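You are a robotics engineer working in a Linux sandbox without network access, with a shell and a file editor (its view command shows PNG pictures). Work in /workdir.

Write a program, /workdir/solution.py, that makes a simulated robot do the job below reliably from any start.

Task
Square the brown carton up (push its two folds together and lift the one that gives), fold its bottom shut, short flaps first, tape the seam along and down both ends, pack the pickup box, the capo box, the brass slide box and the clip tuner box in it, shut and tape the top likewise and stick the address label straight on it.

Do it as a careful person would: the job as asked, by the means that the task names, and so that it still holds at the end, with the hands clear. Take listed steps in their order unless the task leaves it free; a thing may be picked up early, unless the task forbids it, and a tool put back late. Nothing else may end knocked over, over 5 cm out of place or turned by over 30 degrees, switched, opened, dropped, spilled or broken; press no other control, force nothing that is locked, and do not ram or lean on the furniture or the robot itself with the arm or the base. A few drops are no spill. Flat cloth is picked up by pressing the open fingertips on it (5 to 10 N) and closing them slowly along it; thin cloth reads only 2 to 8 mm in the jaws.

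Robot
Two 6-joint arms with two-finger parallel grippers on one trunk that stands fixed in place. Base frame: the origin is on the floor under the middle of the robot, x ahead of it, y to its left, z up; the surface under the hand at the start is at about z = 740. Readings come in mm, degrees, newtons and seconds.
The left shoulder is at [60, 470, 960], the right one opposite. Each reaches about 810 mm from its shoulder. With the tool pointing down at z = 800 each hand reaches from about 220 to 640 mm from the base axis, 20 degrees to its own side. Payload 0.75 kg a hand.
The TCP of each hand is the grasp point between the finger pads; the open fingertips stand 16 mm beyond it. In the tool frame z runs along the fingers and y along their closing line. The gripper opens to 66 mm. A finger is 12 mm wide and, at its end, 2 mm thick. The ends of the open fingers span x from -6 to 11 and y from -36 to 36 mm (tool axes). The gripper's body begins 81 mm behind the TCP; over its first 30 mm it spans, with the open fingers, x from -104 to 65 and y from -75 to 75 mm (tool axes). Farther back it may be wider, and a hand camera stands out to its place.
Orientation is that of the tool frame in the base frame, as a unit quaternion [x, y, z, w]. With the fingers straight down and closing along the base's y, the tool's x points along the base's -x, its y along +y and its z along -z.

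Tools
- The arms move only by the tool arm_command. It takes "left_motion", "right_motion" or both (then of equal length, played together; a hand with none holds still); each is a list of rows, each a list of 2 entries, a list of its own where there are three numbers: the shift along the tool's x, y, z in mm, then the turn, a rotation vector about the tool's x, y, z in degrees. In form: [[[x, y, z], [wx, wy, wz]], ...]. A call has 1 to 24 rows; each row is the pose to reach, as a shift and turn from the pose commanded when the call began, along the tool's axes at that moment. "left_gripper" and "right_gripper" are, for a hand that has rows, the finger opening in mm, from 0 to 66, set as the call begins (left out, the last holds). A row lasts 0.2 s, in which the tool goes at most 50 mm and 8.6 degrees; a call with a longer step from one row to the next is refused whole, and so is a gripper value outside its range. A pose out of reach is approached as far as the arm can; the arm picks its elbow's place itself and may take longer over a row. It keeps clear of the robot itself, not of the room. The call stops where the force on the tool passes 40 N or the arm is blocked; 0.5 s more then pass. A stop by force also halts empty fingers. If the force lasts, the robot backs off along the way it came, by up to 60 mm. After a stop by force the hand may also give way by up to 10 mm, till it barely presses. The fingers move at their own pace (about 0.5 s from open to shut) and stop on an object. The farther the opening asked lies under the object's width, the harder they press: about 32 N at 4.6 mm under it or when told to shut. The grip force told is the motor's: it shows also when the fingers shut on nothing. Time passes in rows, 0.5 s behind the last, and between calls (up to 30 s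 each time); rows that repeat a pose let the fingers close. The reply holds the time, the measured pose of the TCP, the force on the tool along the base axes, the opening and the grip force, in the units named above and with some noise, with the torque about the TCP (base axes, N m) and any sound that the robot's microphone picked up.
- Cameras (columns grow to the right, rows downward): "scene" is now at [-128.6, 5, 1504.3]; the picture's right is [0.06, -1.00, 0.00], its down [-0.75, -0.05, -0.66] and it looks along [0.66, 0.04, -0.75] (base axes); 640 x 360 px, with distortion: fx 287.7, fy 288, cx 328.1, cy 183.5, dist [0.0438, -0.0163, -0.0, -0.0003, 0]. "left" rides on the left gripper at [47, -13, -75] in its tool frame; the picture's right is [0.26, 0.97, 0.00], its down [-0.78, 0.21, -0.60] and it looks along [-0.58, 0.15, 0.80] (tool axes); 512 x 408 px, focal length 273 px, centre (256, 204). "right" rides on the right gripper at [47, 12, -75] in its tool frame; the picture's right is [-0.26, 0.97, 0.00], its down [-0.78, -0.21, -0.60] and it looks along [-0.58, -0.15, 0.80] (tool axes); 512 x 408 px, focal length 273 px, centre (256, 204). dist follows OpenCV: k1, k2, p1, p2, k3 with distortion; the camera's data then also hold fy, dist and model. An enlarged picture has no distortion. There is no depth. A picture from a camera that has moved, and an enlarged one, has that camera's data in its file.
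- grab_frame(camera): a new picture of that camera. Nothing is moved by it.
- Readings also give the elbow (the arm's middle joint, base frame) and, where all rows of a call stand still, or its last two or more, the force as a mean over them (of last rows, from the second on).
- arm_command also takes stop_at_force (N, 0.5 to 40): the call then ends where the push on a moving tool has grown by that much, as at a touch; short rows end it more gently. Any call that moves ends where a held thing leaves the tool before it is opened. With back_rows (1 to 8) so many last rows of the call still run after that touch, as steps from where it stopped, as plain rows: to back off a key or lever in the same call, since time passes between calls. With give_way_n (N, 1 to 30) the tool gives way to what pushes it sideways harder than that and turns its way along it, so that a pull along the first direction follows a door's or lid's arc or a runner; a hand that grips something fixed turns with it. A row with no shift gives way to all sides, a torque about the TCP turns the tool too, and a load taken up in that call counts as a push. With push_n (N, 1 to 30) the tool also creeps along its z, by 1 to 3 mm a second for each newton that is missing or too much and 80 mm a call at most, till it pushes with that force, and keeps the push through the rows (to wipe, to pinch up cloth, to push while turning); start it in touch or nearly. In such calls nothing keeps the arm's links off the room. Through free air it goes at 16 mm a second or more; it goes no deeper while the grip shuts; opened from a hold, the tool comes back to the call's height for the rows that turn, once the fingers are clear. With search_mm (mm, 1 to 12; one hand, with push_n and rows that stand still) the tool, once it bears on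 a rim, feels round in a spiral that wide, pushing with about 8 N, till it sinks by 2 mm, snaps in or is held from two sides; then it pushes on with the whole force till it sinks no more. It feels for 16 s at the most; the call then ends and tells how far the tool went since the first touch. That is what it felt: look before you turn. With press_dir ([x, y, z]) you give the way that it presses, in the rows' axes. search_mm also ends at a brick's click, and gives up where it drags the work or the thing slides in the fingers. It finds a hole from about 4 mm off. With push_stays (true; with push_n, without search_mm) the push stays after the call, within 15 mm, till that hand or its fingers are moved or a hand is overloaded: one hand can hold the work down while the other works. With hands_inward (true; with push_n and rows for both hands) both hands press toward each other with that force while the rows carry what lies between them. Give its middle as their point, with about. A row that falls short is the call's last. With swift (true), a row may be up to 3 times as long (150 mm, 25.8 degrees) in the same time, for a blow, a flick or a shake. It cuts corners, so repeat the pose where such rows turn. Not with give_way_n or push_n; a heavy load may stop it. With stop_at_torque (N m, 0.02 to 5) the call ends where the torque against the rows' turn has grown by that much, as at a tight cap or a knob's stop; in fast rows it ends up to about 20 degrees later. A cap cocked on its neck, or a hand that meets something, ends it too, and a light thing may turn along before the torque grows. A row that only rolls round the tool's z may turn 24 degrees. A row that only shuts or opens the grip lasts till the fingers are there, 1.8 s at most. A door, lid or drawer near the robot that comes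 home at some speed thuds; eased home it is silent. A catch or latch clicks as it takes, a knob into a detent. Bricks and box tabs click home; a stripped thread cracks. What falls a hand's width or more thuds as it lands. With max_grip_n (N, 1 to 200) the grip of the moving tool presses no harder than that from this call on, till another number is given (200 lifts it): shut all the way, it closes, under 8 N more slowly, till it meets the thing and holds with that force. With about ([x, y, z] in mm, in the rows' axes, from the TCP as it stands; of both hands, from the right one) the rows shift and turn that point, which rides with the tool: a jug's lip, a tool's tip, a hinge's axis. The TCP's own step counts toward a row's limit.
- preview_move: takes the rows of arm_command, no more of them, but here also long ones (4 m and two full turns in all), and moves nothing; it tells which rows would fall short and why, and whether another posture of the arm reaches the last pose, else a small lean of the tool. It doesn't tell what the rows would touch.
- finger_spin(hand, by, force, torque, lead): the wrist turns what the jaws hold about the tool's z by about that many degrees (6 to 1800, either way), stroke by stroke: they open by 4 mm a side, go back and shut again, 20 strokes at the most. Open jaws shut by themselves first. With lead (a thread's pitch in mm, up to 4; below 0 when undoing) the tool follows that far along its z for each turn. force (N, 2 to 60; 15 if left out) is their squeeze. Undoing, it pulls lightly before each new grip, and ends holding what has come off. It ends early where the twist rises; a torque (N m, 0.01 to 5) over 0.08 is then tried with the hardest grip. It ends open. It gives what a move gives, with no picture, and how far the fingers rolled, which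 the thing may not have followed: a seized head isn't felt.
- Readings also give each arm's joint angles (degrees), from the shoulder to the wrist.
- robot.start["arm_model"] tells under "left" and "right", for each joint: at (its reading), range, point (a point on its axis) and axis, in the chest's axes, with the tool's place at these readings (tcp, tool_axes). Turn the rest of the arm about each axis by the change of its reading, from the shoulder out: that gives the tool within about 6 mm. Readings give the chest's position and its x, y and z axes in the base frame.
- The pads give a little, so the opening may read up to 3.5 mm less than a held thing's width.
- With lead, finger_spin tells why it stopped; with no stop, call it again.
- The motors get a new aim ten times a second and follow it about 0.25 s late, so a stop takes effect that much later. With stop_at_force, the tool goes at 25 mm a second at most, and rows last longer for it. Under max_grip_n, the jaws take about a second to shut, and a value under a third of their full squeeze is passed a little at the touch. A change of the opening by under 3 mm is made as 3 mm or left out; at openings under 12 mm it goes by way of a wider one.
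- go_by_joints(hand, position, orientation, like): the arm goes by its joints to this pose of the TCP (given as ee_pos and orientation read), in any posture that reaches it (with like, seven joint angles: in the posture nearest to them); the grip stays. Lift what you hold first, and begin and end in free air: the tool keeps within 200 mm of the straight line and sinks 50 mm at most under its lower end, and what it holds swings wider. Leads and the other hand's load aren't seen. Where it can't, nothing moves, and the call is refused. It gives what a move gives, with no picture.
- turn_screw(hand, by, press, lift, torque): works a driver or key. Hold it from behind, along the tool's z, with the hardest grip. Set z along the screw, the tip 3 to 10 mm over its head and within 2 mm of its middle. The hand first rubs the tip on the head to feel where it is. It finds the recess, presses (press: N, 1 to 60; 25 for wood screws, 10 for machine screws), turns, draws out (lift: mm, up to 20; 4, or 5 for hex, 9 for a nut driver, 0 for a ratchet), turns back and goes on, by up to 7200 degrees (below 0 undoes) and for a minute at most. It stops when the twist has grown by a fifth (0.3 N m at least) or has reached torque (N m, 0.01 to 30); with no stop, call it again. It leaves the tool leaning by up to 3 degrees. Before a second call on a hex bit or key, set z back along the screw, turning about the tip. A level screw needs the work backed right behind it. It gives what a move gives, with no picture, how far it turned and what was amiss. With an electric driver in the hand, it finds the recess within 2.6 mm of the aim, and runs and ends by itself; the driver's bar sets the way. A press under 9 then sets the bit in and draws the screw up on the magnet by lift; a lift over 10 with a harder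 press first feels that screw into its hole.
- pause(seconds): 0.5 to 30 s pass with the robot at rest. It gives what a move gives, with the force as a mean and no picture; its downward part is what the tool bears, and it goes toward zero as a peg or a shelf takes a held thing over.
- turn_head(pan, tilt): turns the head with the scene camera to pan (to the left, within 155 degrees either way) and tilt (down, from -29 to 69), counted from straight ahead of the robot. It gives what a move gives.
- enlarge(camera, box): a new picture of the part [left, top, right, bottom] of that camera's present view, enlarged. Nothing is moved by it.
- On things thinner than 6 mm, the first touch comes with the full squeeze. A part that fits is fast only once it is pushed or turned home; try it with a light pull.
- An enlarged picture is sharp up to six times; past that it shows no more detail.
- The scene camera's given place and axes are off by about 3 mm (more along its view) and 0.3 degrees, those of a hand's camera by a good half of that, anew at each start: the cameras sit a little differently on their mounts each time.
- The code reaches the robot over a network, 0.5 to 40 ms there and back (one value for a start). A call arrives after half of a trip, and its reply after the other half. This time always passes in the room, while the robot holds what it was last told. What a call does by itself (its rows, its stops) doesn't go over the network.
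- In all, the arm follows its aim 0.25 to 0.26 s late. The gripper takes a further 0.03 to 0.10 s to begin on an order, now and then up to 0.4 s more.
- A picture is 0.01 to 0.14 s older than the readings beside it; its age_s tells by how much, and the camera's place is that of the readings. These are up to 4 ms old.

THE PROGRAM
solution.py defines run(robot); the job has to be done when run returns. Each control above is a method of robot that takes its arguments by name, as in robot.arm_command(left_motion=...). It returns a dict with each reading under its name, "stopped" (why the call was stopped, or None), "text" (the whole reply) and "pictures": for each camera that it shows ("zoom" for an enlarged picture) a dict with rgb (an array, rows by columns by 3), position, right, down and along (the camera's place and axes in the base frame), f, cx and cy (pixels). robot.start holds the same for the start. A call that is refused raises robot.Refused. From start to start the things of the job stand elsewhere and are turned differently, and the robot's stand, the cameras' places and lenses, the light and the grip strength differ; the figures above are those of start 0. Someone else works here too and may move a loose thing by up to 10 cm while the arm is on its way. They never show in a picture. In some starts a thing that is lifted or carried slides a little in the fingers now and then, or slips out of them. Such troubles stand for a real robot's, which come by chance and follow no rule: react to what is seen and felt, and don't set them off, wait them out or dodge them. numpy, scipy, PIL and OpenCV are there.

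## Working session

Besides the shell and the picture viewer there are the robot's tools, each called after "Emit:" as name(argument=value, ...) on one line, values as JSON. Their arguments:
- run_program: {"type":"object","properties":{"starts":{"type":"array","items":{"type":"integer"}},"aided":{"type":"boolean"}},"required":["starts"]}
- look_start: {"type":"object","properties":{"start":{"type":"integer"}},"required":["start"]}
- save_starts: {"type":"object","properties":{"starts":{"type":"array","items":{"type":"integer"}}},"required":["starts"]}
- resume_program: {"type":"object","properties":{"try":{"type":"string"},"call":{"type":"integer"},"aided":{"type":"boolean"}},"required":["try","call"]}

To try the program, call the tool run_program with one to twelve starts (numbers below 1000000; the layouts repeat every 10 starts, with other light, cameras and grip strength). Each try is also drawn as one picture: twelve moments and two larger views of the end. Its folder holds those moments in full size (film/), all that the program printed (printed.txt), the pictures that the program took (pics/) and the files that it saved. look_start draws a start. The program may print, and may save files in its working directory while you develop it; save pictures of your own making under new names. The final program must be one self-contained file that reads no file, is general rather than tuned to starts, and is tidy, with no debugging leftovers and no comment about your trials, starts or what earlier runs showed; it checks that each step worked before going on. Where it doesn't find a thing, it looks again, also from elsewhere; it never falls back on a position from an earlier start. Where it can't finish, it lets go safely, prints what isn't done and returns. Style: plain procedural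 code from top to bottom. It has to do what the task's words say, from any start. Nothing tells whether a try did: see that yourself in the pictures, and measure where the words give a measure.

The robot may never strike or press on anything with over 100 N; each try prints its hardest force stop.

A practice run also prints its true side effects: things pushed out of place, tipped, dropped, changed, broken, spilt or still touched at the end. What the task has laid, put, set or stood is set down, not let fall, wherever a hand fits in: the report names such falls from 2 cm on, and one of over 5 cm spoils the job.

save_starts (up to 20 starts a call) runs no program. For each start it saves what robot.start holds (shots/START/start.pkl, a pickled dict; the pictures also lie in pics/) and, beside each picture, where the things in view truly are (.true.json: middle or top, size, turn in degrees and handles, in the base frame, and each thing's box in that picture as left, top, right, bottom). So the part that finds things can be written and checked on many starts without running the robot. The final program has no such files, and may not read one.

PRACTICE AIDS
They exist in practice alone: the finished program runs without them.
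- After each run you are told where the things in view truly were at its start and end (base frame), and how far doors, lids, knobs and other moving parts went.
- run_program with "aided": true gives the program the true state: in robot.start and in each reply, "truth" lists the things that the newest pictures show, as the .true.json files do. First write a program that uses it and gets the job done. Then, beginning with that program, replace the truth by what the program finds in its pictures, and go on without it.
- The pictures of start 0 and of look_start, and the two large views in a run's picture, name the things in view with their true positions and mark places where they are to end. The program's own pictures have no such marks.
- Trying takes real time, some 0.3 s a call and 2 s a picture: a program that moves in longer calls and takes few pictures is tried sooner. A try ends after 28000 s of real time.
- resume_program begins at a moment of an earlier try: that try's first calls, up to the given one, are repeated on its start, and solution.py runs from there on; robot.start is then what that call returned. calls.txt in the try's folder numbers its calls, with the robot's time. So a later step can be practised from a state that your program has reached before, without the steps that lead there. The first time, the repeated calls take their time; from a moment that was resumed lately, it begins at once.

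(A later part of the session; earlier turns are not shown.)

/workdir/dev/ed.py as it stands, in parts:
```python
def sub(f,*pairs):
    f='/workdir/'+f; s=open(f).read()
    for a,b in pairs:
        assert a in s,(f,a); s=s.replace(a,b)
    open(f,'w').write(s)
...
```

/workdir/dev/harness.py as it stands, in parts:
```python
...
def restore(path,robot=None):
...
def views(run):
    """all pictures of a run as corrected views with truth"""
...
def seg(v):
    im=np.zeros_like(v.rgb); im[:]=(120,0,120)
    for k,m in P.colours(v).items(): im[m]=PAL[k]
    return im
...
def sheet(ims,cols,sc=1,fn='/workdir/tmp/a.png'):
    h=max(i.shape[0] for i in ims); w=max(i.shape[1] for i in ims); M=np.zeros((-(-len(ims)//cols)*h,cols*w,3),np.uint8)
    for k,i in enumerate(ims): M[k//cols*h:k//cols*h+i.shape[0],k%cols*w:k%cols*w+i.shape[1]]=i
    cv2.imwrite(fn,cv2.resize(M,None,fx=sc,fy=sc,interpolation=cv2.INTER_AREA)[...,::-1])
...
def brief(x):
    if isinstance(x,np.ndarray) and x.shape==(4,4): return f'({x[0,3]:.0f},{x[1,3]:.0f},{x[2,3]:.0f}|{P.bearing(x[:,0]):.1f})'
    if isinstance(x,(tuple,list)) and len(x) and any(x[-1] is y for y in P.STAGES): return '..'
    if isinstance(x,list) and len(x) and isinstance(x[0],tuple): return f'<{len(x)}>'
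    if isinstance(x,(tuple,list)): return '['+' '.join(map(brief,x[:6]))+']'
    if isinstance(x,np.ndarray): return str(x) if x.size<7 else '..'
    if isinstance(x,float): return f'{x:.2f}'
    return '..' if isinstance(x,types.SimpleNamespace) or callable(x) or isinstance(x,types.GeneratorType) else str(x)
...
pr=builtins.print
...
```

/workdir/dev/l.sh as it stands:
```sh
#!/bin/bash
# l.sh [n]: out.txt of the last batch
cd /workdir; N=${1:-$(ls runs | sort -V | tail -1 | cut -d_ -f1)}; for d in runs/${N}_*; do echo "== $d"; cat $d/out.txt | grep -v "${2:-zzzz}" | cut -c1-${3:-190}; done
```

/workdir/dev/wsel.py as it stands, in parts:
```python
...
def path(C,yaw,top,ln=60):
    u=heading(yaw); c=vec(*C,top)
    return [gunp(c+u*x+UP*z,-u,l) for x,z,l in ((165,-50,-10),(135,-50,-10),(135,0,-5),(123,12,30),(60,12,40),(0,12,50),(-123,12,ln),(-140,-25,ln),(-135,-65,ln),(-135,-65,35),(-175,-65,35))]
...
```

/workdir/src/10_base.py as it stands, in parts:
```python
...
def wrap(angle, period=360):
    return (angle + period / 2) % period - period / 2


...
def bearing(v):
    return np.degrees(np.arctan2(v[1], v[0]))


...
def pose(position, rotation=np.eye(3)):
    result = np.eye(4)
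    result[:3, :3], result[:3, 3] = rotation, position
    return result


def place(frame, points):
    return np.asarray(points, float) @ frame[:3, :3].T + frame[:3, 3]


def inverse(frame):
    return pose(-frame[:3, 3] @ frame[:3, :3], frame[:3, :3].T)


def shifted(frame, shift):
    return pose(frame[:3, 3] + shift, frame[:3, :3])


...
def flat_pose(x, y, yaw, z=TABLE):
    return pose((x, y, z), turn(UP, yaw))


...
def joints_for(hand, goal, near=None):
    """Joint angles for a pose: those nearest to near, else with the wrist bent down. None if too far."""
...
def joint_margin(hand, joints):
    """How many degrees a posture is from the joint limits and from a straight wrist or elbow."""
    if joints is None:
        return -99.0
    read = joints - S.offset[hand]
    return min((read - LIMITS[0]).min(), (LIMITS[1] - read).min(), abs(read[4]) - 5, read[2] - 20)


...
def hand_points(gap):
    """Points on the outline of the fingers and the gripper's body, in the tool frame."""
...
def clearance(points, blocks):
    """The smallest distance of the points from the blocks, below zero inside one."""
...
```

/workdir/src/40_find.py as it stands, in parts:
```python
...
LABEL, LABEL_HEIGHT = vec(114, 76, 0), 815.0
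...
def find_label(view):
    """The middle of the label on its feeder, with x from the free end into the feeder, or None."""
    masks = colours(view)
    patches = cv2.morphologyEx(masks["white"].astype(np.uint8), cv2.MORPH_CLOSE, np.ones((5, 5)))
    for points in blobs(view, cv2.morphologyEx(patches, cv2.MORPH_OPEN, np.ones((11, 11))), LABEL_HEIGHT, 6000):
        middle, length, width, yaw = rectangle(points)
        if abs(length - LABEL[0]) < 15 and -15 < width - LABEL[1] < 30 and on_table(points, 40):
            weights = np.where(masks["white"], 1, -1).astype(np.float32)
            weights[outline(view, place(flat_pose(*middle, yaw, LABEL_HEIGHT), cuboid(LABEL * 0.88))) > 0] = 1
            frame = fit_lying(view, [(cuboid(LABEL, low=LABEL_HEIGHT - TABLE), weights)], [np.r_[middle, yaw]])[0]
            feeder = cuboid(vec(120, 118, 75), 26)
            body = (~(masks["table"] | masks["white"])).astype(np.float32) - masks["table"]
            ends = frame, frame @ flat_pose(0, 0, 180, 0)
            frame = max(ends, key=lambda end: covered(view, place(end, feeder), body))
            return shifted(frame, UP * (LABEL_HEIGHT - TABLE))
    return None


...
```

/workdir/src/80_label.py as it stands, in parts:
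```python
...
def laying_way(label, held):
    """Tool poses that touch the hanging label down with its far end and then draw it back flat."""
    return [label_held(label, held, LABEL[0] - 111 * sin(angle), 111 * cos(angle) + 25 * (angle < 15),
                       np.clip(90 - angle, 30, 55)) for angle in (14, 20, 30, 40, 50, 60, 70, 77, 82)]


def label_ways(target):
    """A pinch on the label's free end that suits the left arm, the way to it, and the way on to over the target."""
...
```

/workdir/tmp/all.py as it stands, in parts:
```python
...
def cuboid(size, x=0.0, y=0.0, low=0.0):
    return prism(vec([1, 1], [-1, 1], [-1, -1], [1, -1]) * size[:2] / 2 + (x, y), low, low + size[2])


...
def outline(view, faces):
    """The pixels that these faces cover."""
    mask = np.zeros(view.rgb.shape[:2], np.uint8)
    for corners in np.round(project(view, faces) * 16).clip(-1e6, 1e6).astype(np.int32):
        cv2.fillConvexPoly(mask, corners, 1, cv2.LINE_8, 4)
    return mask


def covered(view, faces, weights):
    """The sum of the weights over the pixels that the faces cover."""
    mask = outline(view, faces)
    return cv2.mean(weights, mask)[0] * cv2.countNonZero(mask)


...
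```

```bash
cd /workdir; dev/l.sh "" zzzz 260 | grep -v "^[0-9]* s[35] [0-9]*:[a-z_]* *$" | sed -e 's/[0-9]*:short(0) [0-9]*:short(2) [0-9]*:long(3) [0-9]*:long(1) [0-9]*:hold_shut/FOLD/' -e 's/[0-9]*:take_gun [0-9]*:start_tape [0-9]*:end_tape [0-9]*:is_taped=True/TAPE/' | grep -v "^Done"
```

```text
== runs/119_start305
85 s2 93:(pickup) 117:(capo) 141:(brass ) 167:open_tube(14)=[(385,93,740|-80.3) 93.38] 185:sway_tube(146) 194:sway_tube(145)  @[404 -48] -80.0
200 s3 
213 s4 FOLD TAPE  @[ 337 -134] -35.0
336 s6 341:(pickup) 370:(capo) 398:(brass ) 429:(brass ) 457:(clip t) 
  [608] STOP stopped in row 1 (right hand): at 40 N
479 s7 482:shift_carton FOLD 539:take_gun 554:start_tape 562:end_tape 583:is_taped=False 594:hold_shut 601:take_gun 637:start_tape(9) 645:end_tape(9) 667:is_taped=True  @[448  10] -37.0
675 s8 676:take_label! EXC lay_label>take_label>travel>need 
Trouble in the step 'lay the label on it': the left hand cannot take the pose that it needs.
684 s8 685:take_label! EXC lay_label>take_label>travel>need 
Trouble in the step 'lay the label on it': the left hand cannot take the pose that it needs.
693 s8 694:take_label! EXC lay_label>take_label>travel>need 
Trouble in the step 'lay the label on it': the left hand cannot take the pose that it needs.
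702 s8 703:take_label! EXC lay_label>take_label>travel>need 
Trouble in the step 'lay the label on it': the left hand cannot take the pose that it needs.
Not done: lay the label on it; press the label down.
== runs/119_start306
85 s2 93:(pickup) 117:(capo) 144:(clip t) 167:open_tube(14)=[(386,90,740|-80.1) 94.77] 185:sway_tube(146) 194:sway_tube(145)  @[405 -54] -75.0
200 s3 
213 s4 FOLD TAPE  @[ 338 -132] -38.0
336 s6 341:(pickup) 370:(capo) 398:(brass ) 425:(clip t) 
447 s7 450:shift_carton FOLD TAPE  @[447   9] -38.0
559 s8 560:take_label 578:label_error=[ 4.4  0.5 -0.6] 
586 s9 589:label_error=[ 3.2 -1.3 -0.1] 
== runs/119_start310
85 s2 93:(brass ) 119:open_tube(14)=[(389,86,740|-80.7) 96.25] 137:sway_tube(146) 146:sway_tube(145)  @[401 -50] -79.0
152 s3 
165 s4 FOLD 214:take_gun 230:start_tape 238:end_tape 260:is_taped=False 271:hold_shut 278:take_gun 303:start_tape(9) 311:end_tape(9) 333:is_taped=True  @[ 342 -131] -39.0
362 s6 367:(pickup) 395:(capo) 423:(brass ) 451:(clip t) 
473 s7 476:shift_carton FOLD TAPE  @[453   9] -37.0
585 s8 586:take_label 604:label_error=[ 4.1  6.4 -1.6] 
613 s9 616:label_error=[ 1.9  4.1 -0.7] 
== runs/119_start311
85 s2 93:(pickup) 117:(capo) 141:(clip t) 166:drag_flat 175:drag_flat 184:drag_flat 193:open_tube(14)=[(383,90,740|-79.5) 95.74] 211:sway_tube(146) 220:sway_tube(145)  @[404 -50] -78.0
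226 s3 
239 s4 FOLD TAPE  @[ 336 -136] -37.0
361 s6 366:(pickup) 394:(capo) 422:(brass ) 450:(clip t) 
473 s7 476:shift_carton FOLD TAPE  @[447   7] -37.0
585 s8 586:take_label 604:label_error=[11.6 -5.7 -1.6] 
612 s9 615:label_error=[ 8.4 -5.7 -2.3] 
== runs/119_start312
85 s2 93:(pickup) 117:(brass ) 141:(clip t) 164:open_tube(14)=[(385,91,740|-80.6) 94.92] 182:sway_tube(146) 191:sway_tube(145)  @[407 -44] -79.0
197 s3 
210 s4 FOLD TAPE  @[ 352 -144] -36.0
334 s6 339:(pickup) 367:(capo) 395:(brass ) 423:(clip t) 
445 s7 448:shift_carton FOLD TAPE  @[453  11] -38.0
558 s8 559:take_label 577:label_error=[ 0.9 -1.1 -1.5] 
585 s9 588:label_error=[ 0.1 -3.2 -0.8] 
== runs/119_start313
85 s2 93:(pickup) 117:(capo) 141:(brass ) 165:(clip t) 188:drag_flat 197:open_tube(14)=[(387,90,740|-80.3) 95.39] 215:sway_tube(146) 224:sway_tube(145)  @[408 -50] -81.0
230 s3 
243 s4 FOLD TAPE  @[ 350 -143] -37.0
367 s6 372:(pickup) 400:(capo) 427:(brass ) 454:(clip t) 
476 s7 479:shift_carton FOLD TAPE  @[452   7] -37.0
589 s8 590:take_label 608:label_error=[3.9 2.  0.2] 
616 s9 619:label_error=[ 2.3  2.1 -0.3] 
== runs/119_start314
84 s2 92:(pickup) 120:(capo) 144:(clip t) 170:open_tube(14)=[(384,93,740|-80.1) 94.81] 188:sway_tube(146) 197:sway_tube(145)  @[404 -39] -79.0
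203 s3 
216 s4 FOLD TAPE  @[ 338 -128] -36.0
339 s6 344:(pickup) 373:(capo) 402:(brass ) 432:(clip t) 
453 s7 456:shift_carton FOLD TAPE  @[453   8] -37.0
566 s8 567:take_label 585:label_error=[ 1.9  2.  -0.8] 
594 s9 597:label_error=[ 0.5  1.4 -0.7] 
== runs/119_start315
85 s2 93:(pickup) 120:(capo) 144:(brass ) 171:(clip t) 194:drag_flat 203:open_tube(14)=[(385,93,740|-79.8) 92.82] 221:sway_tube(146) 230:sway_tube(145)  @[411 -46] -78.0
236 s3 
249 s4 FOLD 298:take_gun 313:start_tape 321:end_tape 342:slide_gun 352:is_taped=True  @[ 338 -131] -39.0
381 s6 386:(pickup) 415:(capo) 443:(brass ) 471:(clip t) 
493 s7 496:shift_carton FOLD TAPE  @[448  11] -38.0
606 s8 607:take_label 626:label_error=[ 5.9 -3.3 -0.9] 
635 s9 638:label_error=[ 3.9 -3.5 -1.3] 
== runs/119_start316
86 s2 94:(pickup) 118:(capo) 144:(clip t) 167:open_tube(14)=None 182:open_tube(15)=[(387,86,740|-80.8) 96.55] 200:sway_tube(146) 209:sway_tube(145) rw=87 @[400 -56] -80.0
215 s3 
228 s4 FOLD TAPE  @[ 354 -154] -34.0
351 s6 356:(pickup) 385:(capo) 418:(capo) 445:(brass ) 473:(clip t) 
495 s7 498:shift_carton FOLD TAPE  @[448  10] -36.0
607 s8 608:take_label 626:label_error=[ 8.9  7.7 -1.2] 628:label_error=[-0.9 -0.7  0.4] 
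636 s9 639:label_error=[-2.  -2.5  1.3] 
== runs/119_start317
85 s2 93:(pickup) 117:(capo) 141:(brass ) 165:(clip t) 188:drag_flat 197:open_tube(14)=[(388,92,740|-80.5) 94.79] 215:sway_tube(146) 224:sway_tube(145)  @[407 -45] -79.0
230 s3 
243 s4 FOLD TAPE  @[ 353 -149] -37.0
  [464] right hand out of reach, approached as far as the arm can : row 1 (row 1: the arm can't take that pose from this posture; short by 4.0 mm and 0.0 degrees)
  [480] right hand out of reach, approached as far as the arm can : row 1 (row 1: the arm can't take that pose from this posture; short by 3.0 mm and 0.0 degrees)
  [497] right hand out of reach, approached as far as the arm can : row 2 (row 2: the arm can't take that pose from this posture; short by 5.0 mm and 1.0 degrees)
  [513] right hand out of reach, approached as far as the arm can : row 1 (row 1: the arm can't take that pose from this posture; short by 5.0 mm and 1.0 degrees)
367 s6 372:(pickup) 400:(capo) 428:(brass ) 456:(clip t) 472:(clip t) 488:(clip t) 505:(clip t) 522:(clip t) 546:(clip t) 
568 s7 571:shift_carton FOLD TAPE  @[447  11] -36.0
  [685] left hand out of reach, approached as far as the arm can : row 6 (row 6: the arm would meet the robot's body; short by 13.0 mm and 0.0 degrees)
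678 s8 679:take_label 697:label_error=[ 2.   0.4 -1.6] 
706 s9 709:label_error=[-1.  -3.6 -0.6] 
== runs/119_start318
  [104] STOP stopped in row 5 (left hand): the held thing left the tool
85 s2 93:(pickup) 111:(pickup) 138:(capo) 162:(brass ) 186:(clip t) 211:drag_flat 220:open_tube(14)=[(388,89,740|-80.4) 95.78] 238:sway_tube(146) 247:sway_tube(145)  @[408 -56] -80.0
253 s3 
266 s4 FOLD 316:slide_gun 315:take_gun 339:start_tape 347:end_tape 368:slide_gun 378:is_taped=True  @[ 338 -137] -35.0
407 s6 412:(pickup) 440:(capo) 467:(brass ) 494:(clip t) 
516 s7 519:shift_carton FOLD 577:slide_gun 576:take_gun 601:start_tape 609:end_tape 630:slide_gun 640:is_taped=True  @[446   7] -38.0
648 s8 649:take_label 667:label_error=[ 9.4 -2.5 -0.8] 
675 s9 678:label_error=[ 5.7 -2.3 -1.3] 
== runs/119_start319
85 s2 93:(pickup) 117:(capo) 141:(brass ) 154:(brass ) 180:(clip t) 205:open_tube(14)=[(387,102,740|-80.4) 88.04] 223:sway_tube(146) 232:sway_tube(145)  @[415 -42] -80.0
238 s3 
251 s4 FOLD TAPE  @[ 346 -134] -38.0
374 s6 379:(pickup) 408:(capo) 436:(brass ) 451:(brass ) 466:(brass ) 481:(brass ) 496:(brass ) 511:(brass ) 538:(clip t) 
560 s7 563:shift_carton FOLD TAPE  @[477 -16] -41.0
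674 s8 675:take_label 694:label_error=[ 4.2 -8.7  5.3] 696:label_error=[-0.1 -4.1  0.7] 
704 s9 707:label_error=[ 8.2 -5.1 -1.1] 
```

```bash
cd /workdir; cat > tmp/t1.py <<'E'
import sys; sys.path.insert(0,'/workdir/dev')
from harness import *
from prog import *
import glob
def show(run,ck):
    restore(f'{run}/{ck}')
    S.blocks.pop('label',None)
    top=S.blocks['carton'][0]; 
    target=top@pose(UP*UPRIGHT)@LABEL_ON_TOP
    held,reach,carry=label_ways(target)
    pr(run,'label',brief(S.label),'carton',brief(top),'off',S.offset['left'])
    j=joints_for('left',reach[0])
    ms=[]
    for t in reach+carry+laying_way(target,held):
        j=joints_for('left',t,j); ms.append(round(joint_margin('left',j)))
    pr('  held',bearing(held[:,2]).round(),held[2,1].round(),'pitch',np.degrees(np.arcsin(-(reach[0]@inverse(held))[2,0])).round(),ms, joints_for('left',reach[0]), 'room',round(clearance(np.vstack([place(tool, hand_points(24)[8:]) for tool in reach + carry[:2]]), S.blocks.values()),1))
for r in sorted(glob.glob('runs/119_*')):
    f=sorted(glob.glob(r+'/ck_*step9.pkl')+glob.glob(r+'/ck_*end.pkl'))[0]
    show(r[5:],f.split('/')[-1])
E
python tmp/t1.py
```

```text
119_start305 label (722,52,815|90.2) carton (396,-62,740|-37.0) off [-0.4  0.6  0.2  2.2 -2.1 -3.4]
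  held -25.0 -1.0 pitch 15.0 [-99, -99, -99, -99, -99, -99, -99, -99, 14, 33, 35, 34, 36, 35, 25, 13, 18, 21, 23, 24] None room 12.4
119_start306 label (440,472,815|15.3) carton (392,-60,740|-38.7) off [ 1.9  0.1 -0.2 -5.6  0.4 -2.8]
  held -45.0 -1.0 pitch 22.0 [16, 21, 26, 21, 20, 47, 45, 41, 40, 45, 30, 29, 30, 33, 37, 39, 38, 37, 35, 34] [-37.2  14.  161.5 109.8  73.2 -69.4] room 13.5
119_start310 label (462,445,815|-14.8) carton (405,-61,740|-36.8) off [-0.9 -0.1 -0.2  2.5 -0.2 -2. ]
  held -30.0 -1.0 pitch 15.0 [31, 34, 34, 35, 35, 56, 48, 41, 38, 40, 32, 31, 33, 36, 28, 18, 21, 23, 25, 26] [-38.7  19.3 146.5  92.2  76.1 -68.1] room 15.9
119_start311 label (400,475,815|23.2) carton (397,-62,740|-36.8) off [ 0.8  0.5 -0.2 -2.9 -1.2 -4.1]
  held -60.0 -1.0 pitch 38.0 [17, 21, 27, 22, 18, 42, 43, 52, 53, 44, 20, 19, 21, 24, 27, 29, 29, 28, 27, 26] [-43.7  11.6 160.3  91.1  71.4 -47. ] room 8.2
119_start312 label (563,332,815|24.1) carton (398,-58,740|-37.7) off [-0.5 -0.  -0.3  2.3  0.9 -1.5]
  held -55.0 -1.0 pitch 15.0 [17, 16, 21, 18, 29, 29, 33, 38, 44, 39, 24, 23, 24, 27, 31, 33, 32, 31, 30, 29] [ 13.4  24.9 140.8 160.1  67.8 -72.6] room 12.9
119_start313 label (469,441,815|0.5) carton (398,-61,740|-37.0) off [-1.5 -0.1  0.2  4.6  3.8 -2.3]
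  held -35.0 -1.0 pitch 15.0 [20, 25, 30, 25, 25, 43, 36, 32, 31, 35, 34, 33, 34, 34, 26, 20, 23, 25, 26, 27] [-31.2  17.4 157.9 112.2  75.7 -76.8] room 15.8
119_start314 label (555,420,815|-30.0) carton (399,-61,740|-37.3) off [-1.1  0.1  0.5  3.4 -0.3  0.8]
  held -30.0 -1.0 pitch 15.0 [39, 27, 26, 30, 48, 47, 52, 52, 47, 45, 33, 33, 34, 36, 27, 18, 22, 24, 26, 27] [-28.3  31.6 116.7  83.5  78.2 -49.7] room 15.9
119_start315 label (523,437,815|-0.2) carton (391,-61,740|-38.1) off [-0.4  0.5  0.3  2.3 -2.1 -3.3]
  held -30.0 -1.0 pitch 15.0 [29, 33, 33, 34, 35, 41, 38, 36, 36, 41, 34, 34, 35, 38, 30, 21, 25, 27, 28, 30] [-20.   19.6 149.  126.1  69.5 -72.7] room 15.9
119_start316 label (441,469,815|15.6) carton (401,-62,740|-35.7) off [ 1.8  0.  -0.2 -5.5  0.5 -2.6]
  held -45.0 -1.0 pitch 22.0 [16, 20, 26, 21, 20, 47, 44, 39, 39, 43, 31, 30, 31, 34, 37, 36, 38, 37, 36, 34] [-35.1  13.1 161.9 112.   72.8 -68.8] room 13.5
119_start317 label (427,437,815|-0.1) carton (396,-62,740|-36.0) off [-1.2 -0.   0.3  5.5 -1.5 -0.8]
  held -35.0 -1.0 pitch 15.0 [15, 21, 25, 20, 20, 48, 41, 36, 35, 40, 33, 32, 33, 36, 32, 24, 28, 30, 31, 32] [-37.5  17.3 163.1 106.4  77.5 -81.4] room 10.3
119_start318 label (376,439,815|0.2) carton (395,-64,740|-37.7) off [ 0.5  0.6 -0.2 -1.8 -0.1  1.1]
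  held -65.0 -1.0 pitch 30.0 [31, 33, 33, 35, 32, 37, 45, 52, 52, 39, 18, 17, 18, 22, 25, 27, 27, 26, 24, 23] [-47.8  21.  146.9  62.4  83.1 -50.6] room 10.8
119_start319 label (570,401,815|-0.4) carton (413,-80,740|-41.1) off [-1.2  0.3  0.   3.5  3.8 -2.1]
  held -30.0 -1.0 pitch 15.0 [36, 33, 32, 37, 33, 32, 30, 30, 33, 40, 19, 24, 27, 31, 29, 19, 20, 21, 22, 23] [ -9.   21.5 142.4 135.9  64.7 -71. ] room 15.9
```

```bash
cd /workdir; cat src/30_see.py; grep -n "leaflet" src/*.py; sed -n 1,60p src/45_carton.py; cat > tmp/t2.py <<'E'
import sys; sys.path.insert(0,'/workdir/dev')
from harness import *
from prog import *
restore('119_start305/ck_712_end.pkl'); pr(brief(S.leaflet))
V=[v for v in views('119_start305') if v.kind=='zoom' and (v.n>705 or 85<v.n<93)]
for v in V:
    f=find_label(v); pr(v.n, None if f is None else brief(f))
v=[v for v in V if find_label(v) is not None]
sheet([v[0].rgb,seg(v[0]),v[-1].rgb,seg(v[-1])],2)
E
python tmp/t2.py
```

```text
# ---------------------------------------------------------------- colours and outlines

# Ranges of hue (degrees) and saturation, in logarithmic colour ratios with white at zero.
COLOURS = {"table": (-175, -130, 0.16, 0.37), "green": (-165, -128, 0.37, 9), "blue": (115, 160, 0.2, 9),
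           "red": (-25, 12, 0.45, 9), "brown": (-80, -38, 0.21, 0.56), "orange": (-68, -45, 0.56, 9),
           "yellow": (-90, -70, 0.6, 9)}


def colour_ratios(view):
    light = np.log(cv2.GaussianBlur(view.rgb.astype(np.float32), (0, 0), 0.8) + 4)
    return np.dstack([light[..., 0] - light[..., 1], light[..., 2] - light[..., 1], light[..., 1]])


def white_point(view):
    """The colour ratios and brightness that white has in a picture, judged by the green table."""
    ratios = colour_ratios(view)
    return np.median(ratios[(ratios[..., 0] < -0.11) & (ratios[..., 1] < 0)], axis=0) + (0.23, 0.12, 0.84)


def colours(view):
    """A mask for each colour, and for white and dark."""
    ratios = colour_ratios(view) - S.white[view.camera]
    hue, strength = np.degrees(np.arctan2(ratios[..., 1], ratios[..., 0])), np.hypot(ratios[..., 0], ratios[..., 1])
    masks = {name: (hue > a) & (hue <= b) & (strength > c) & (strength <= d) for name, (a, b, c, d) in COLOURS.items()}
    masks["white"] = (strength < 0.16) & (ratios[..., 2] > -0.6)
    masks["dark"] = (strength < 0.2) & (ratios[..., 2] < -0.85) & ~masks["table"]
    return masks


def prism(outline, low, high):
    """The faces of a prism over a convex outline with an even number of corners, as quadrangles."""
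    bottom, top = (np.c_[outline, np.full(len(outline), z)] for z in (low, high))
    sides = [[bottom[i - 1], bottom[i], top[i], top[i - 1]] for i in range(len(outline))]
    caps = [ring[[i, i + 1, -i - 2, -i - 1]] for ring in (bottom, top) for i in range(len(outline) // 2 - 1)]
    return np.array(sides + caps)


def cuboid(size, x=0.0, y=0.0, low=0.0):
    return prism(vec([1, 1], [-1, 1], [-1, -1], [1, -1]) * size[:2] / 2 + (x, y), low, low + size[2])


def drum(x, y, radius, low, high):
    angles = np.arange(0, 360, 22.5)
    return prism(np.c_[x + radius * cos(angles), y + radius * sin(angles)], low, high)


def outline(view, faces):
    """The pixels that these faces cover."""
    mask = np.zeros(view.rgb.shape[:2], np.uint8)
    for corners in np.round(project(view, faces) * 16).clip(-1e6, 1e6).astype(np.int32):
        cv2.fillConvexPoly(mask, corners, 1, cv2.LINE_8, 4)
    return mask


def covered(view, faces, weights):
    """The sum of the weights over the pixels that the faces cover."""
    mask = outline(view, faces)
    return cv2.mean(weights, mask)[0] * cv2.countNonZero(mask)


def climb(merit, start, steps, rounds=2):
    """The values near start with the highest merit; steps gives the scale of each."""
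    best = np.array(start, float)
    for k in range(rounds):
        simplex = np.vstack([np.zeros(len(best)), np.eye(len(best)) * (-0.5) ** k])
        found = minimize(lambda x: -merit(best + x * steps), simplex[0], method="Nelder-Mead",
                         options={"initial_simplex": simplex, "xatol": 0.03, "fatol": 1e9, "adaptive": True})
        best = best + found.x * steps
    return best, -found.fun


def blobs(view, mask, height, least):
    """The patches of a mask that cover at least so many mm^2 of a level plane, largest first, as points."""
    mask = cv2.morphologyEx(mask.astype(np.uint8), cv2.MORPH_OPEN, np.ones((2, 2)))
    mask = cv2.morphologyEx(mask, cv2.MORPH_CLOSE, np.ones((5, 5)))
    found = []
    for contour in cv2.findContours(mask, cv2.RETR_EXTERNAL, cv2.CHAIN_APPROX_NONE)[0]:
        points = on_plane(view, contour[:, 0], UP * height)[:, :2].astype(np.float32)
        found.append((cv2.contourArea(points), points))
    return [points for area, points in sorted(found, key=lambda entry: -entry[0]) if area >= least]


def rectangle(points):
    """The middle, length, width and bearing of the smallest rectangle round the points."""
    middle, (a, b), angle = cv2.minAreaRect(points)
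    return vec(*middle), max(a, b), min(a, b), angle if a >= b else angle + 90

src/20_cam.py:64:# Places and rolls of a hand's camera, on its own side, from which it looks at the leaflet.
src/20_cam.py:69:def find_leaflet():
src/20_cam.py:70:    """The middle of the leaflet: the densest patch of print behind the work."""
src/20_cam.py:128:    S.leaflet = flat_pose(*(centre - leaning[:, 2] * (centre[2] - TABLE) / leaning[2, 2])[:2], bearing(leaning[:, 0]))
src/20_cam.py:132:def shoot_leaflet(hand, reference, middle):
src/20_cam.py:133:    """Pictures of the leaflet from a hand in several postures, matched with the head camera's."""
src/20_cam.py:170:    """Find how far the arms truly are from their readings, by the leaflet's print and the table's top."""
src/20_cam.py:178:        middle = find_leaflet()
src/20_cam.py:179:        S.blocks["leaflet"] = block(flat_pose(middle[0] + 20, middle[1], 0), (260, 480, 270))
src/20_cam.py:181:        shots = [shoot_leaflet(hand, reference, middle) for hand in HANDS]
src/20_cam.py:185:        raise Failed("the arms could not be calibrated on the leaflet")
src/20_cam.py:186:    S.blocks["leaflet"] = block(S.leaflet @ pose(0, turn(Y, LEAFLET_LEAN)) @ pose(X * 80), (160, 480, 315))
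src/40_find.py:43:    """Whether a patch lies on the part of the table that is in front of the leaflet or beside it."""
src/40_find.py:45:    ahead, aside, _ = place(inverse(S.leaflet), middle)
src/45_carton.py:45:    """Remember what is brown or white beside the table and on the leaflet, and find the table's front edge."""
src/45_carton.py:54:    inside[outline(view, place(S.blocks["leaflet"][0], cuboid(S.blocks["leaflet"][1] - (0, 0, 8), low=8))) > 0] = 0
src/60_square.py:57:    fixed = [S.blocks[name] for name in ("feeder", "leaflet", "stand", *GUN_PARTS)]


# ---------------------------------------------------------------- seeing the carton

LENGTH, WIDTH, FLAP, TUBE = 240.0, 170.0, 85.0, 271.0
# Heights over the table of the flaps' hinges: standing on the open top flaps, and on the taped bottom.
BOTTOM_UP, UPRIGHT = 187.0, 103.0
# The flaps' inward directions in the carton's frame, whose x runs along the seam.
RIGHT, BACK, LEFT, FRONT = range(4)
INWARD = np.array([-X, -Y, X, Y])
# How far the flaps stand folded in at the stages of shutting them.
OPEN, SHUT = vec(0, 0, 0, 0), vec(90, 90, 90, 90)
STAGES = (OPEN, vec(60, 0, 60, 0), vec(87, 0, 87, 45), vec(87, 45, 87, 45), SHUT)


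def tube_faces(angle):
    """The carton lying on a long wall, its short walls raised by an angle. The origin is in its left fold."""
    x, z = WIDTH * cos(angle), WIDTH * sin(angle) + 6
    section = vec([-2, 0], [LENGTH + 2, 0], [LENGTH + 2 + x, z], [-2 + x, z])
    return prism(section, -TUBE / 2, TUBE / 2)[..., [0, 2, 1]]


def carton_faces(rim, flaps=(0, 0, 0, 0), skew=0.0):
    """The standing carton: four walls, its four upper flaps, folded in by these angles, and its floor."""
    corners = vec([1, 1], [-1, 1], [-1, -1], [1, -1]) * (LENGTH + 4, WIDTH + 4) / 2
    corners[:, 0] += corners[:, 1] * sin(skew)
    walls = prism(corners, 0, rim)[:4]
    hinges = walls[:, [3, 2]] - UP * vec(4, 0, 4, 0)[:, None, None]
    lips = FLAP * (cos(vec(*flaps))[:, None] * UP + sin(vec(*flaps))[:, None] * INWARD)
    return np.vstack([walls, np.hstack([hinges, hinges[:, ::-1] + lips[:, None]]), [walls[:, 0]]])


def carton_evidence(view):
    """Per pixel: 1 for what must be the carton, -1 for what cannot be it, else 0."""
    masks = colours(view)
    rows, columns = np.indices(view.rgb.shape[:2])
    pixels = project(S.backdrop, on_plane(view, np.dstack([columns, rows]), UP * TABLE)).astype(np.float32)
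    doubtful, paper = (cv2.remap(mask, pixels, None, cv2.INTER_NEAREST) > 0 for mask in S.backdrop_masks)
    doubtful |= outline(view, place(gun_pose(), np.vstack([ROLL, cuboid(vec(90, 90, 54), -25, 25, -27)]))) > 0
    card = (masks["brown"] | masks["orange"]) & ~doubtful
    return card.astype(np.float32) - (masks["table"] | masks["white"] & paper)


def note_backdrop():
    """Remember what is brown or white beside the table and on the leaflet, and find the table's front edge."""
    view = S.backdrop = look(vec(520, 0, TABLE + 60), 900)
    masks = colours(view)
    top = cv2.morphologyEx(masks["table"].astype(np.uint8), cv2.MORPH_OPEN, np.ones((5, 5)))
    points = on_plane(view, np.argwhere(top)[:, ::-1], UP * TABLE)
    points = points[(points[:, 0] < 800) & (np.abs(points[:, 1]) < 700)]
    hull = cv2.convexHull(points[:, :2].astype(np.float32))[:, 0]
    S.table_edge = next(x for x in range(100, 800, 4) if cv2.pointPolygonTest(hull, (x, -50), False) > 0) + 12
    inside = outline(view, [np.c_[hull, np.full(len(hull), TABLE)]])
    inside[outline(view, place(S.blocks["leaflet"][0], cuboid(S.blocks["leaflet"][1] - (0, 0, 8), low=8))) > 0] = 0
    S.backdrop_masks = [cv2.dilate((mask & (inside == 0)).astype(np.uint8), np.ones((3, 3)))
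                        for mask in (masks["brown"] | masks["orange"], masks["white"])]


def fit_carton(view, faces_for, guesses):
    """The pose and shape value for which the carton's outline fits best, or None if it fits badly."""Traceback (most recent call last):
  File "/workdir/tmp/t2.py", line 4, in <module>
    restore('119_start305/ck_712_end.pkl'); pr(brief(S.leaflet))
    ~~~~~~~^^^^^^^^^^^^^^^^^^^^^^^^^^^^^^^
  File "/workdir/dev/harness.py", line 33, in restore
    d=pickle.load(open('/workdir/runs/'+path,'rb')); vars(S).update(d['S']); D.n=d['n']; D.truth=d['truth']; S.robot=robot
                  ~~~~^^^^^^^^^^^^^^^^^^^^^^^^^^^^
FileNotFoundError: [Errno 2] No such file or directory: '/workdir/runs/119_start305/ck_712_end.pkl'
```

View /workdir/tmp/a.png

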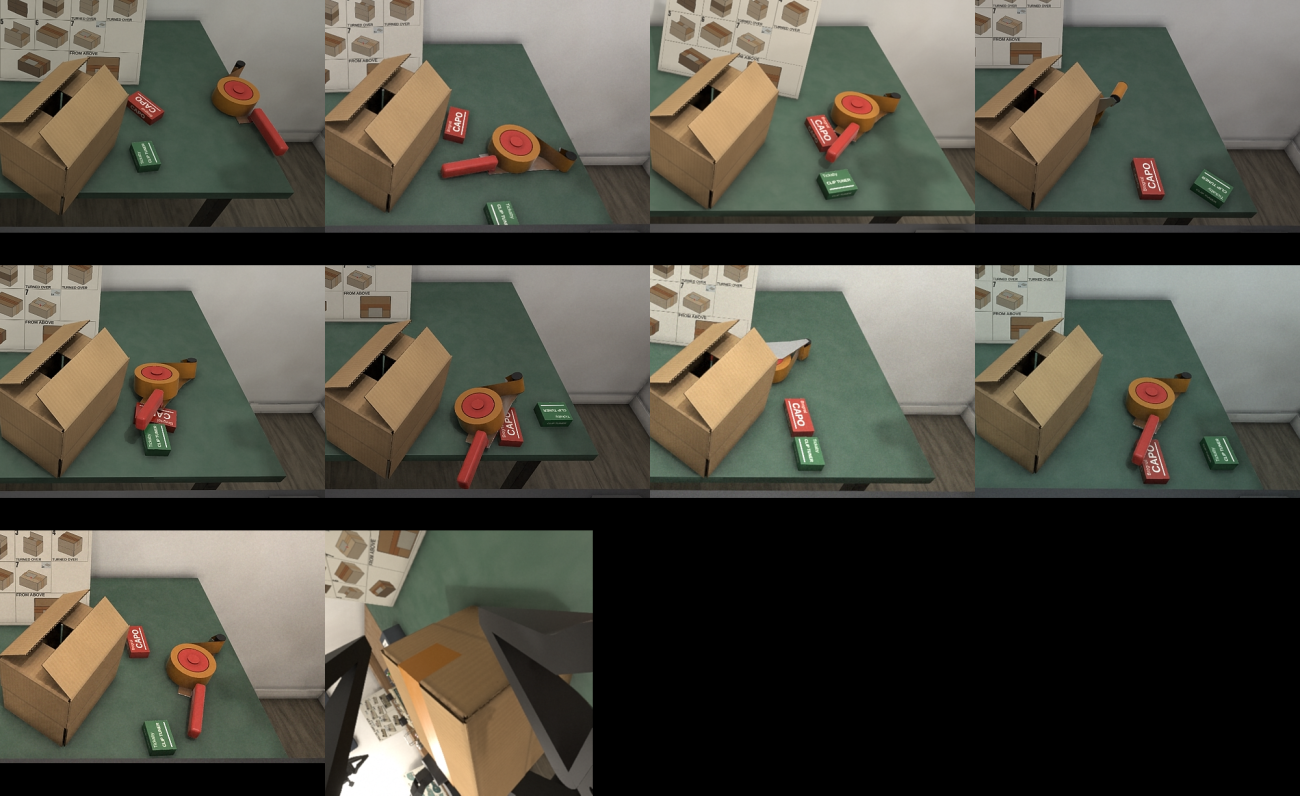

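```bash
cd /workdir; sed -i 's/ck_712_end/ck_711_end/' tmp/t2.py; python tmp/t2.py
```

```text
(762,58,740|-0.3)
88 (722,51,815|89.9)
89 (722,53,815|90.1)
92 (526,435,815|-0.6)
706 (722,51,815|90.0)
707 (722,52,815|90.2)
```

View /workdir/tmp/a.png

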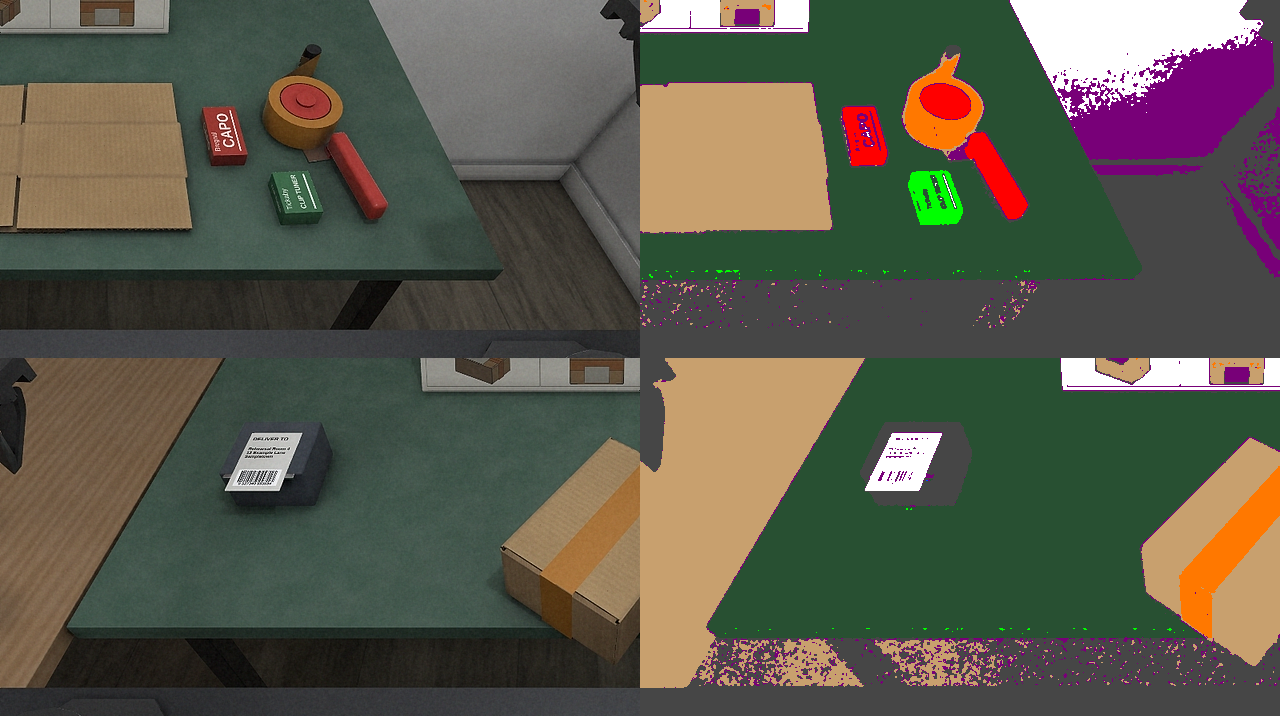

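```bash
cd /workdir; cat dev/ed.py; python - <<'E'
import sys; sys.path.insert(0,'dev')
from ed import *
sub('40_find.py',('''            feeder = cuboid(vec(120, 118, 75), 26)
            body = (~(masks["table"] | masks["white"])).astype(np.float32) - masks["table"]
            ends = frame, frame @ flat_pose(0, 0, 180, 0)
            frame = max(ends, key=lambda end: covered(view, place(end, feeder), body))
            return shifted(frame, UP * (LABEL_HEIGHT - TABLE))
''','''            around = masks["table"] | masks["brown"]
            feeder = (~(around | masks["white"])).astype(np.float32) - around
            ends = frame, frame @ flat_pose(0, 0, 180, 0)
            shares = [cv2.mean(feeder, outline(view, place(end, cuboid(vec(120, 118, 75), 26))))[0] for end in ends]
            S.dbg = shares
            if max(shares) > -9:
                return shifted(ends[np.argmax(shares)], UP * (LABEL_HEIGHT - TABLE))
'''))
E
cat > tmp/t3.py <<'E'
import sys; sys.path.insert(0,'/workdir/dev')
from harness import *
from prog import *
import glob
from multiprocessing import Pool
def one(r):
    f=sorted(glob.glob(r+'/ck_*end.pkl'))
    if not f: return []
    restore(f[0][5:]); res=[]
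    if not hasattr(S,'leaflet'): return []
    for v in views(r[5:]):
        if v.kind!='zoom' or v.n<80: continue
        t=(v.truth or {}).get('address label')
        if t is None and v.n%3: continue
        f=find_label(v)
        if f is None: continue
        ok=t is not None and np.hypot(*(f[:2,3]-t['centre'][:2]))<15
        res.append((r[5:],v.n,ok,t and t['centre'][2],round(max(S.dbg),2),round(min(S.dbg),2),brief(f),t and wrap(bearing(f[:,0])-t['yaw']-90)))
    return res
R=sum(Pool(8).map(one,sorted(glob.glob('runs/119_*')+glob.glob('runs/117_*')+glob.glob('runs/116_*'))),[])
good=[r for r in R if r[2] and r[3]<820]; pr(len(good),np.percentile([r[4] for r in good],[0,1,5,50,100])*100, 'diff',np.percentile([r[4]-r[5] for r in good],[0,1,5,50,100])*100)
for r in sorted(good,key=lambda r:r[4])[:6]: pr(r)
pr('flipped',[r for r in good if abs(r[7])>10])
bad=[r for r in R if r not in good]; pr(len(bad))
for r in sorted(bad,key=lambda r:-r[4])[:14]: pr(r)
E
nproc; time python tmp/t3.py
```

```text
def sub(f,*pairs):
    f='/workdir/'+f; s=open(f).read()
    for a,b in pairs:
        assert a in s,(f,a); s=s.replace(a,b)
    open(f,'w').write(s)
def cut(f,a,b,new):
    """replace from the first a up to (not including) the next b"""
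    f='/workdir/'+f; s=open(f).read(); i=s.index(a); j=s.index(b,i) if b else len(s); open(f,'w').write(s[:i]+new+s[j:])
2Traceback (most recent call last):
  File "<stdin>", line 3, in <module>
  File "/workdir/dev/ed.py", line 2, in sub
    f='/workdir/'+f; s=open(f).read()
                       ~~~~^^^
FileNotFoundError: [Errno 2] No such file or directory: '/workdir/40_find.py'
multiprocessing.pool.RemoteTraceback: 
"""
Traceback (most recent call last):
  File "/workdir/tmp/t3.py", line 18, in one
    res.append((r[5:],v.n,ok,t and t['centre'][2],round(max(S.dbg),2),round(min(S.dbg),2),brief(f),t and wrap(bearing(f[:,0])-t['yaw']-90)))
                                                            ^^^^^
AttributeError: 'types.SimpleNamespace' object has no attribute 'dbg'
"""

The above exception was the direct cause of the following exception:

Traceback (most recent call last):
  File "/workdir/tmp/t3.py", line 20, in <module>
    R=sum(Pool(8).map(one,sorted(glob.glob('runs/119_*')+glob.glob('runs/117_*')+glob.glob('runs/116_*'))),[])
          ~~~~~~~~~~~^^^^^^^^^^^^^^^^^^^^^^^^^^^^^^^^^^^^^^^^^^^^^^^^^^^^^^^^^^^^^^^^^^^^^^^^^^^^^^^^^^^^^
AttributeError: 'types.SimpleNamespace' object has no attribute 'dbg'

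real	0m5.691s
user	0m9.916s
sys	0m1.020s
```

```bash
cd /workdir; python - <<'E'
import sys; sys.path.insert(0,'dev')
from ed import *
sub('src/40_find.py',('''            feeder = cuboid(vec(120, 118, 75), 26)
            body = (~(masks["table"] | masks["white"])).astype(np.float32) - masks["table"]
            ends = frame, frame @ flat_pose(0, 0, 180, 0)
            frame = max(ends, key=lambda end: covered(view, place(end, feeder), body))
            return shifted(frame, UP * (LABEL_HEIGHT - TABLE))
''','''            around = masks["table"] | masks["brown"]
            feeder = (~(around | masks["white"])).astype(np.float32) - around
            ends = frame, frame @ flat_pose(0, 0, 180, 0)
            shares = [cv2.mean(feeder, outline(view, place(end, cuboid(vec(120, 118, 75), 26))))[0] for end in ends]
            S.dbg = shares
            if max(shares) > -9:
                return shifted(ends[np.argmax(shares)], UP * (LABEL_HEIGHT - TABLE))
'''))
E
sed -i 's/Pool(8)/Pool(2)/' tmp/t3.py; time python tmp/t3.py
```

```text
500 [36. 38. 40. 43. 75.] diff [ 3.  5. 10. 43. 60.]
('119_start313', 85, np.True_, 815.0, 0.36, -0.12, '(469,441,815|0.9)', np.float64(0.8952697539523342))
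('117_start207', 85, np.True_, 815.0, 0.37, 0.11, '(430,435,815|-0.0)', np.float64(-0.00639244338088929))
('119_start311', 85, np.True_, 815.0, 0.37, -0.1, '(400,475,815|24.2)', np.float64(0.1640817348977066))
('119_start316', 86, np.True_, 815.0, 0.37, -0.11, '(442,469,815|15.6)', np.float64(-0.43380725442276))
('119_start316', 182, np.True_, 815.0, 0.38, -0.05, '(442,464,815|17.7)', np.float64(1.6948332332874827))
('119_start316', 207, np.True_, 815.0, 0.38, -0.05, '(442,464,815|17.6)', np.float64(1.6158431404185194))
flipped [('116_start209', 171, np.True_, 815.0, 0.7, 0.55, '(574,399,815|179.7)', np.float64(-179.27418251066712)), ('116_start209', 178, np.True_, 815.0, 0.64, 0.57, '(573,399,815|179.5)', np.float64(-179.53018038047804)), ('116_start209', 262, np.True_, 815.0, 0.67, 0.56, '(574,399,815|179.6)', np.float64(-179.43259655877523)), ('116_start209', 281, np.True_, 815.0, 0.67, 0.55, '(573,398,815|179.6)', np.float64(-179.41398382678955)), ('116_start209', 286, np.True_, 815.0, 0.69, 0.55, '(574,399,815|179.7)', np.float64(-179.27804817020092)), ('116_start209', 329, np.True_, 815.0, 0.67, 0.55, '(574,399,815|179.5)', np.float64(-179.46267354577526)), ('116_start209', 345, np.True_, 815.0, 0.67, 0.55, '(573,399,815|179.6)', np.float64(-179.42044777890322)), ('116_start209', 350, np.True_, 815.0, 0.69, 0.56, '(574,399,815|179.6)', np.float64(-179.40594762839396)), ('117_start202', 173, np.True_, 815.0, 0.65, 0.55, '(564,334,815|-156.1)', np.float64(179.88652433643824)), ('117_start202', 259, np.True_, 815.0, 0.75, 0.61, '(566,334,815|-155.2)', np.float64(-179.24595416175208)), ('117_start202', 287, np.True_, 815.0, 0.75, 0.61, '(566,335,815|-155.1)', np.float64(-179.13408196164096)), ('117_start202', 312, np.True_, 815.0, 0.75, 0.62, '(565,334,815|-155.3)', np.float64(-179.254523951494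)), ('117_start202', 317, np.True_, 815.0, 0.75, 0.62, '(566,335,815|-155.2)', np.float64(-179.18216060034473)), ('117_start202', 358, np.True_, 815.0, 0.52, 0.48, '(565,334,815|-156.0)', np.float64(179.98217780965695)), ('117_start204', 269, np.True_, 815.0, 0.71, 0.62, '(559,417,815|147.1)', np.float64(177.1007767843431)), ('117_start204', 298, np.True_, 815.0, 0.71, 0.6, '(561,416,815|148.5)', np.float64(178.53315813471346)), ('117_start204', 300, np.True_, 815.0, 0.72, 0.58, '(562,415,815|148.2)', np.float64(178.17125528986327)), ('117_start204', 302, np.True_, 815.0, 0.71, 0.58, '(562,415,815|148.7)', np.float64(178.6719891948331)), ('117_start204', 349, np.True_, 815.0, 0.72, 0.65, '(557,419,815|148.0)', np.float64(177.95542732256297)), ('117_start204', 351, np.True_, 815.0, 0.72, 0.62, '(559,417,815|148.7)', np.float64(178.7029589586458)), ('117_start204', 353, np.True_, 815.0, 0.7, 0.63, '(557,418,815|148.9)', np.float64(178.89648041947373)), ('117_start204', 372, np.True_, 815.0, 0.71, 0.65, '(557,419,815|148.7)', np.float64(178.66939044508263)), ('117_start204', 374, np.True_, 815.0, 0.72, 0.62, '(559,417,815|148.8)', np.float64(178.75489480167045)), ('117_start204', 376, np.True_, 815.0, 0.7, 0.61, '(559,417,815|148.6)', np.float64(178.5854865839475)), ('119_start312', 173, np.True_, 815.0, 0.64, 0.54, '(563,332,815|-155.9)', np.float64(-179.8700996419671)), ('119_start312', 259, np.True_, 815.0, 0.73, 0.6, '(563,333,815|-155.9)', np.float64(-179.86062315877018)), ('119_start312', 275, np.True_, 815.0, 0.73, 0.6, '(563,332,815|-155.8)', np.float64(-179.7679331038727)), ('119_start312', 280, np.True_, 815.0, 0.73, 0.59, '(564,332,815|-155.9)', np.float64(-179.9394473305218)), ('119_start314', 265, np.True_, 815.0, 0.7, 0.6, '(556,421,815|149.9)', np.float64(179.91214209510173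)), ('119_start314', 281, np.True_, 815.0, 0.69, 0.6, '(556,421,815|150.2)', np.float64(-179.7754571656418)), ('119_start314', 286, np.True_, 815.0, 0.7, 0.61, '(556,421,815|148.9)', np.float64(178.9344424934905)), ('119_start314', 327, np.True_, 815.0, 0.66, 0.58, '(556,421,815|149.7)', np.float64(179.7336730328957)), ('119_start314', 513, np.True_, 815.0, 0.58, 0.55, '(556,421,815|149.6)', np.float64(179.64544713910027)), ('119_start314', 529, np.True_, 815.0, 0.58, 0.55, '(556,421,815|149.6)', np.float64(179.55476038848985)), ('119_start314', 534, np.True_, 815.0, 0.58, 0.55, '(556,421,815|149.6)', np.float64(179.60373694347408)), ('119_start319', 209, np.True_, 815.0, 0.7, 0.57, '(571,401,815|179.1)', np.float64(-179.88970286601943)), ('119_start319', 216, np.True_, 815.0, 0.65, 0.6, '(571,401,815|179.0)', np.float64(-179.98363876713)), ('119_start319', 300, np.True_, 815.0, 0.69, 0.57, '(572,401,815|179.5)', np.float64(-179.5321650130512)), ('119_start319', 316, np.True_, 815.0, 0.68, 0.56, '(571,401,815|179.3)', np.float64(-179.68407358522296)), ('119_start319', 321, np.True_, 815.0, 0.71, 0.57, '(573,401,815|179.8)', np.float64(-179.2447683616158)), ('119_start319', 362, np.True_, 815.0, 0.55, 0.49, '(572,401,815|179.5)', np.float64(-179.52960296045626)), ('119_start319', 621, np.True_, 815.0, 0.66, 0.55, '(571,401,815|179.7)', np.float64(-179.3227790199865)), ('119_start319', 637, np.True_, 815.0, 0.66, 0.55, '(571,401,815|179.7)', np.float64(-179.26858423324177)), ('119_start319', 642, np.True_, 815.0, 0.67, 0.54, '(571,401,815|179.8)', np.float64(-179.22767348548052))]
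76
('119_start306', 176, np.False_, 815.0, 0.53, 0.42, '(817,-529,815|162.7)', np.float64(146.7312839230969))
('117_start205', 200, np.False_, 815.0, 0.47, 0.33, '(804,-534,815|160.8)', np.float64(160.78228460163604))
('119_start315', 212, np.False_, 815.0, 0.47, 0.39, '(820,-537,815|161.9)', np.float64(161.94142781677778))
('119_start319', 697, np.False_, 857.0, 0.06, -0.11, '(481,-61,815|127.8)', np.float64(174.76410269864652))
('119_start310', 616, np.False_, 845.0, 0.01, -0.05, '(459,-25,815|-38.2)', np.float64(-1.1640471848066625))
('119_start310', 617, np.False_, 845.0, 0.01, -0.05, '(458,-25,815|-36.8)', np.float64(0.20651253285814164))
('119_start314', 598, np.False_, 846.0, -0.0, -0.06, '(449,-27,815|-37.8)', np.float64(-0.7714793397530002))
('119_start313', 619, np.False_, 846.0, -0.01, -0.07, '(451,-28,815|-37.0)', np.float64(-0.022579885338529948))
('119_start313', 620, np.False_, 846.0, -0.02, -0.08, '(449,-27,815|-36.4)', np.float64(0.6095904366756031))
('119_start314', 597, np.False_, 846.0, -0.02, -0.08, '(450,-25,815|-37.4)', np.float64(-0.41794013588162215))
('117_start200', 582, np.False_, 846.0, -0.03, -0.07, '(446,-29,815|-37.0)', np.float64(0.9703297431648537))
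('119_start318', 679, np.False_, 845.0, -0.04, -0.09, '(447,-37,815|-38.7)', np.float64(0.2524053765066867))
('117_start200', 581, np.False_, 846.0, -0.05, -0.1, '(445,-30,815|-38.2)', np.float64(-0.17225701793034887))
('119_start306', 590, np.False_, 845.0, -0.05, -0.09, '(442,-30,815|-38.3)', np.float64(-0.2682674426451399))
real	0m19.091s
user	0m29.247s
sys	0m3.004s
```

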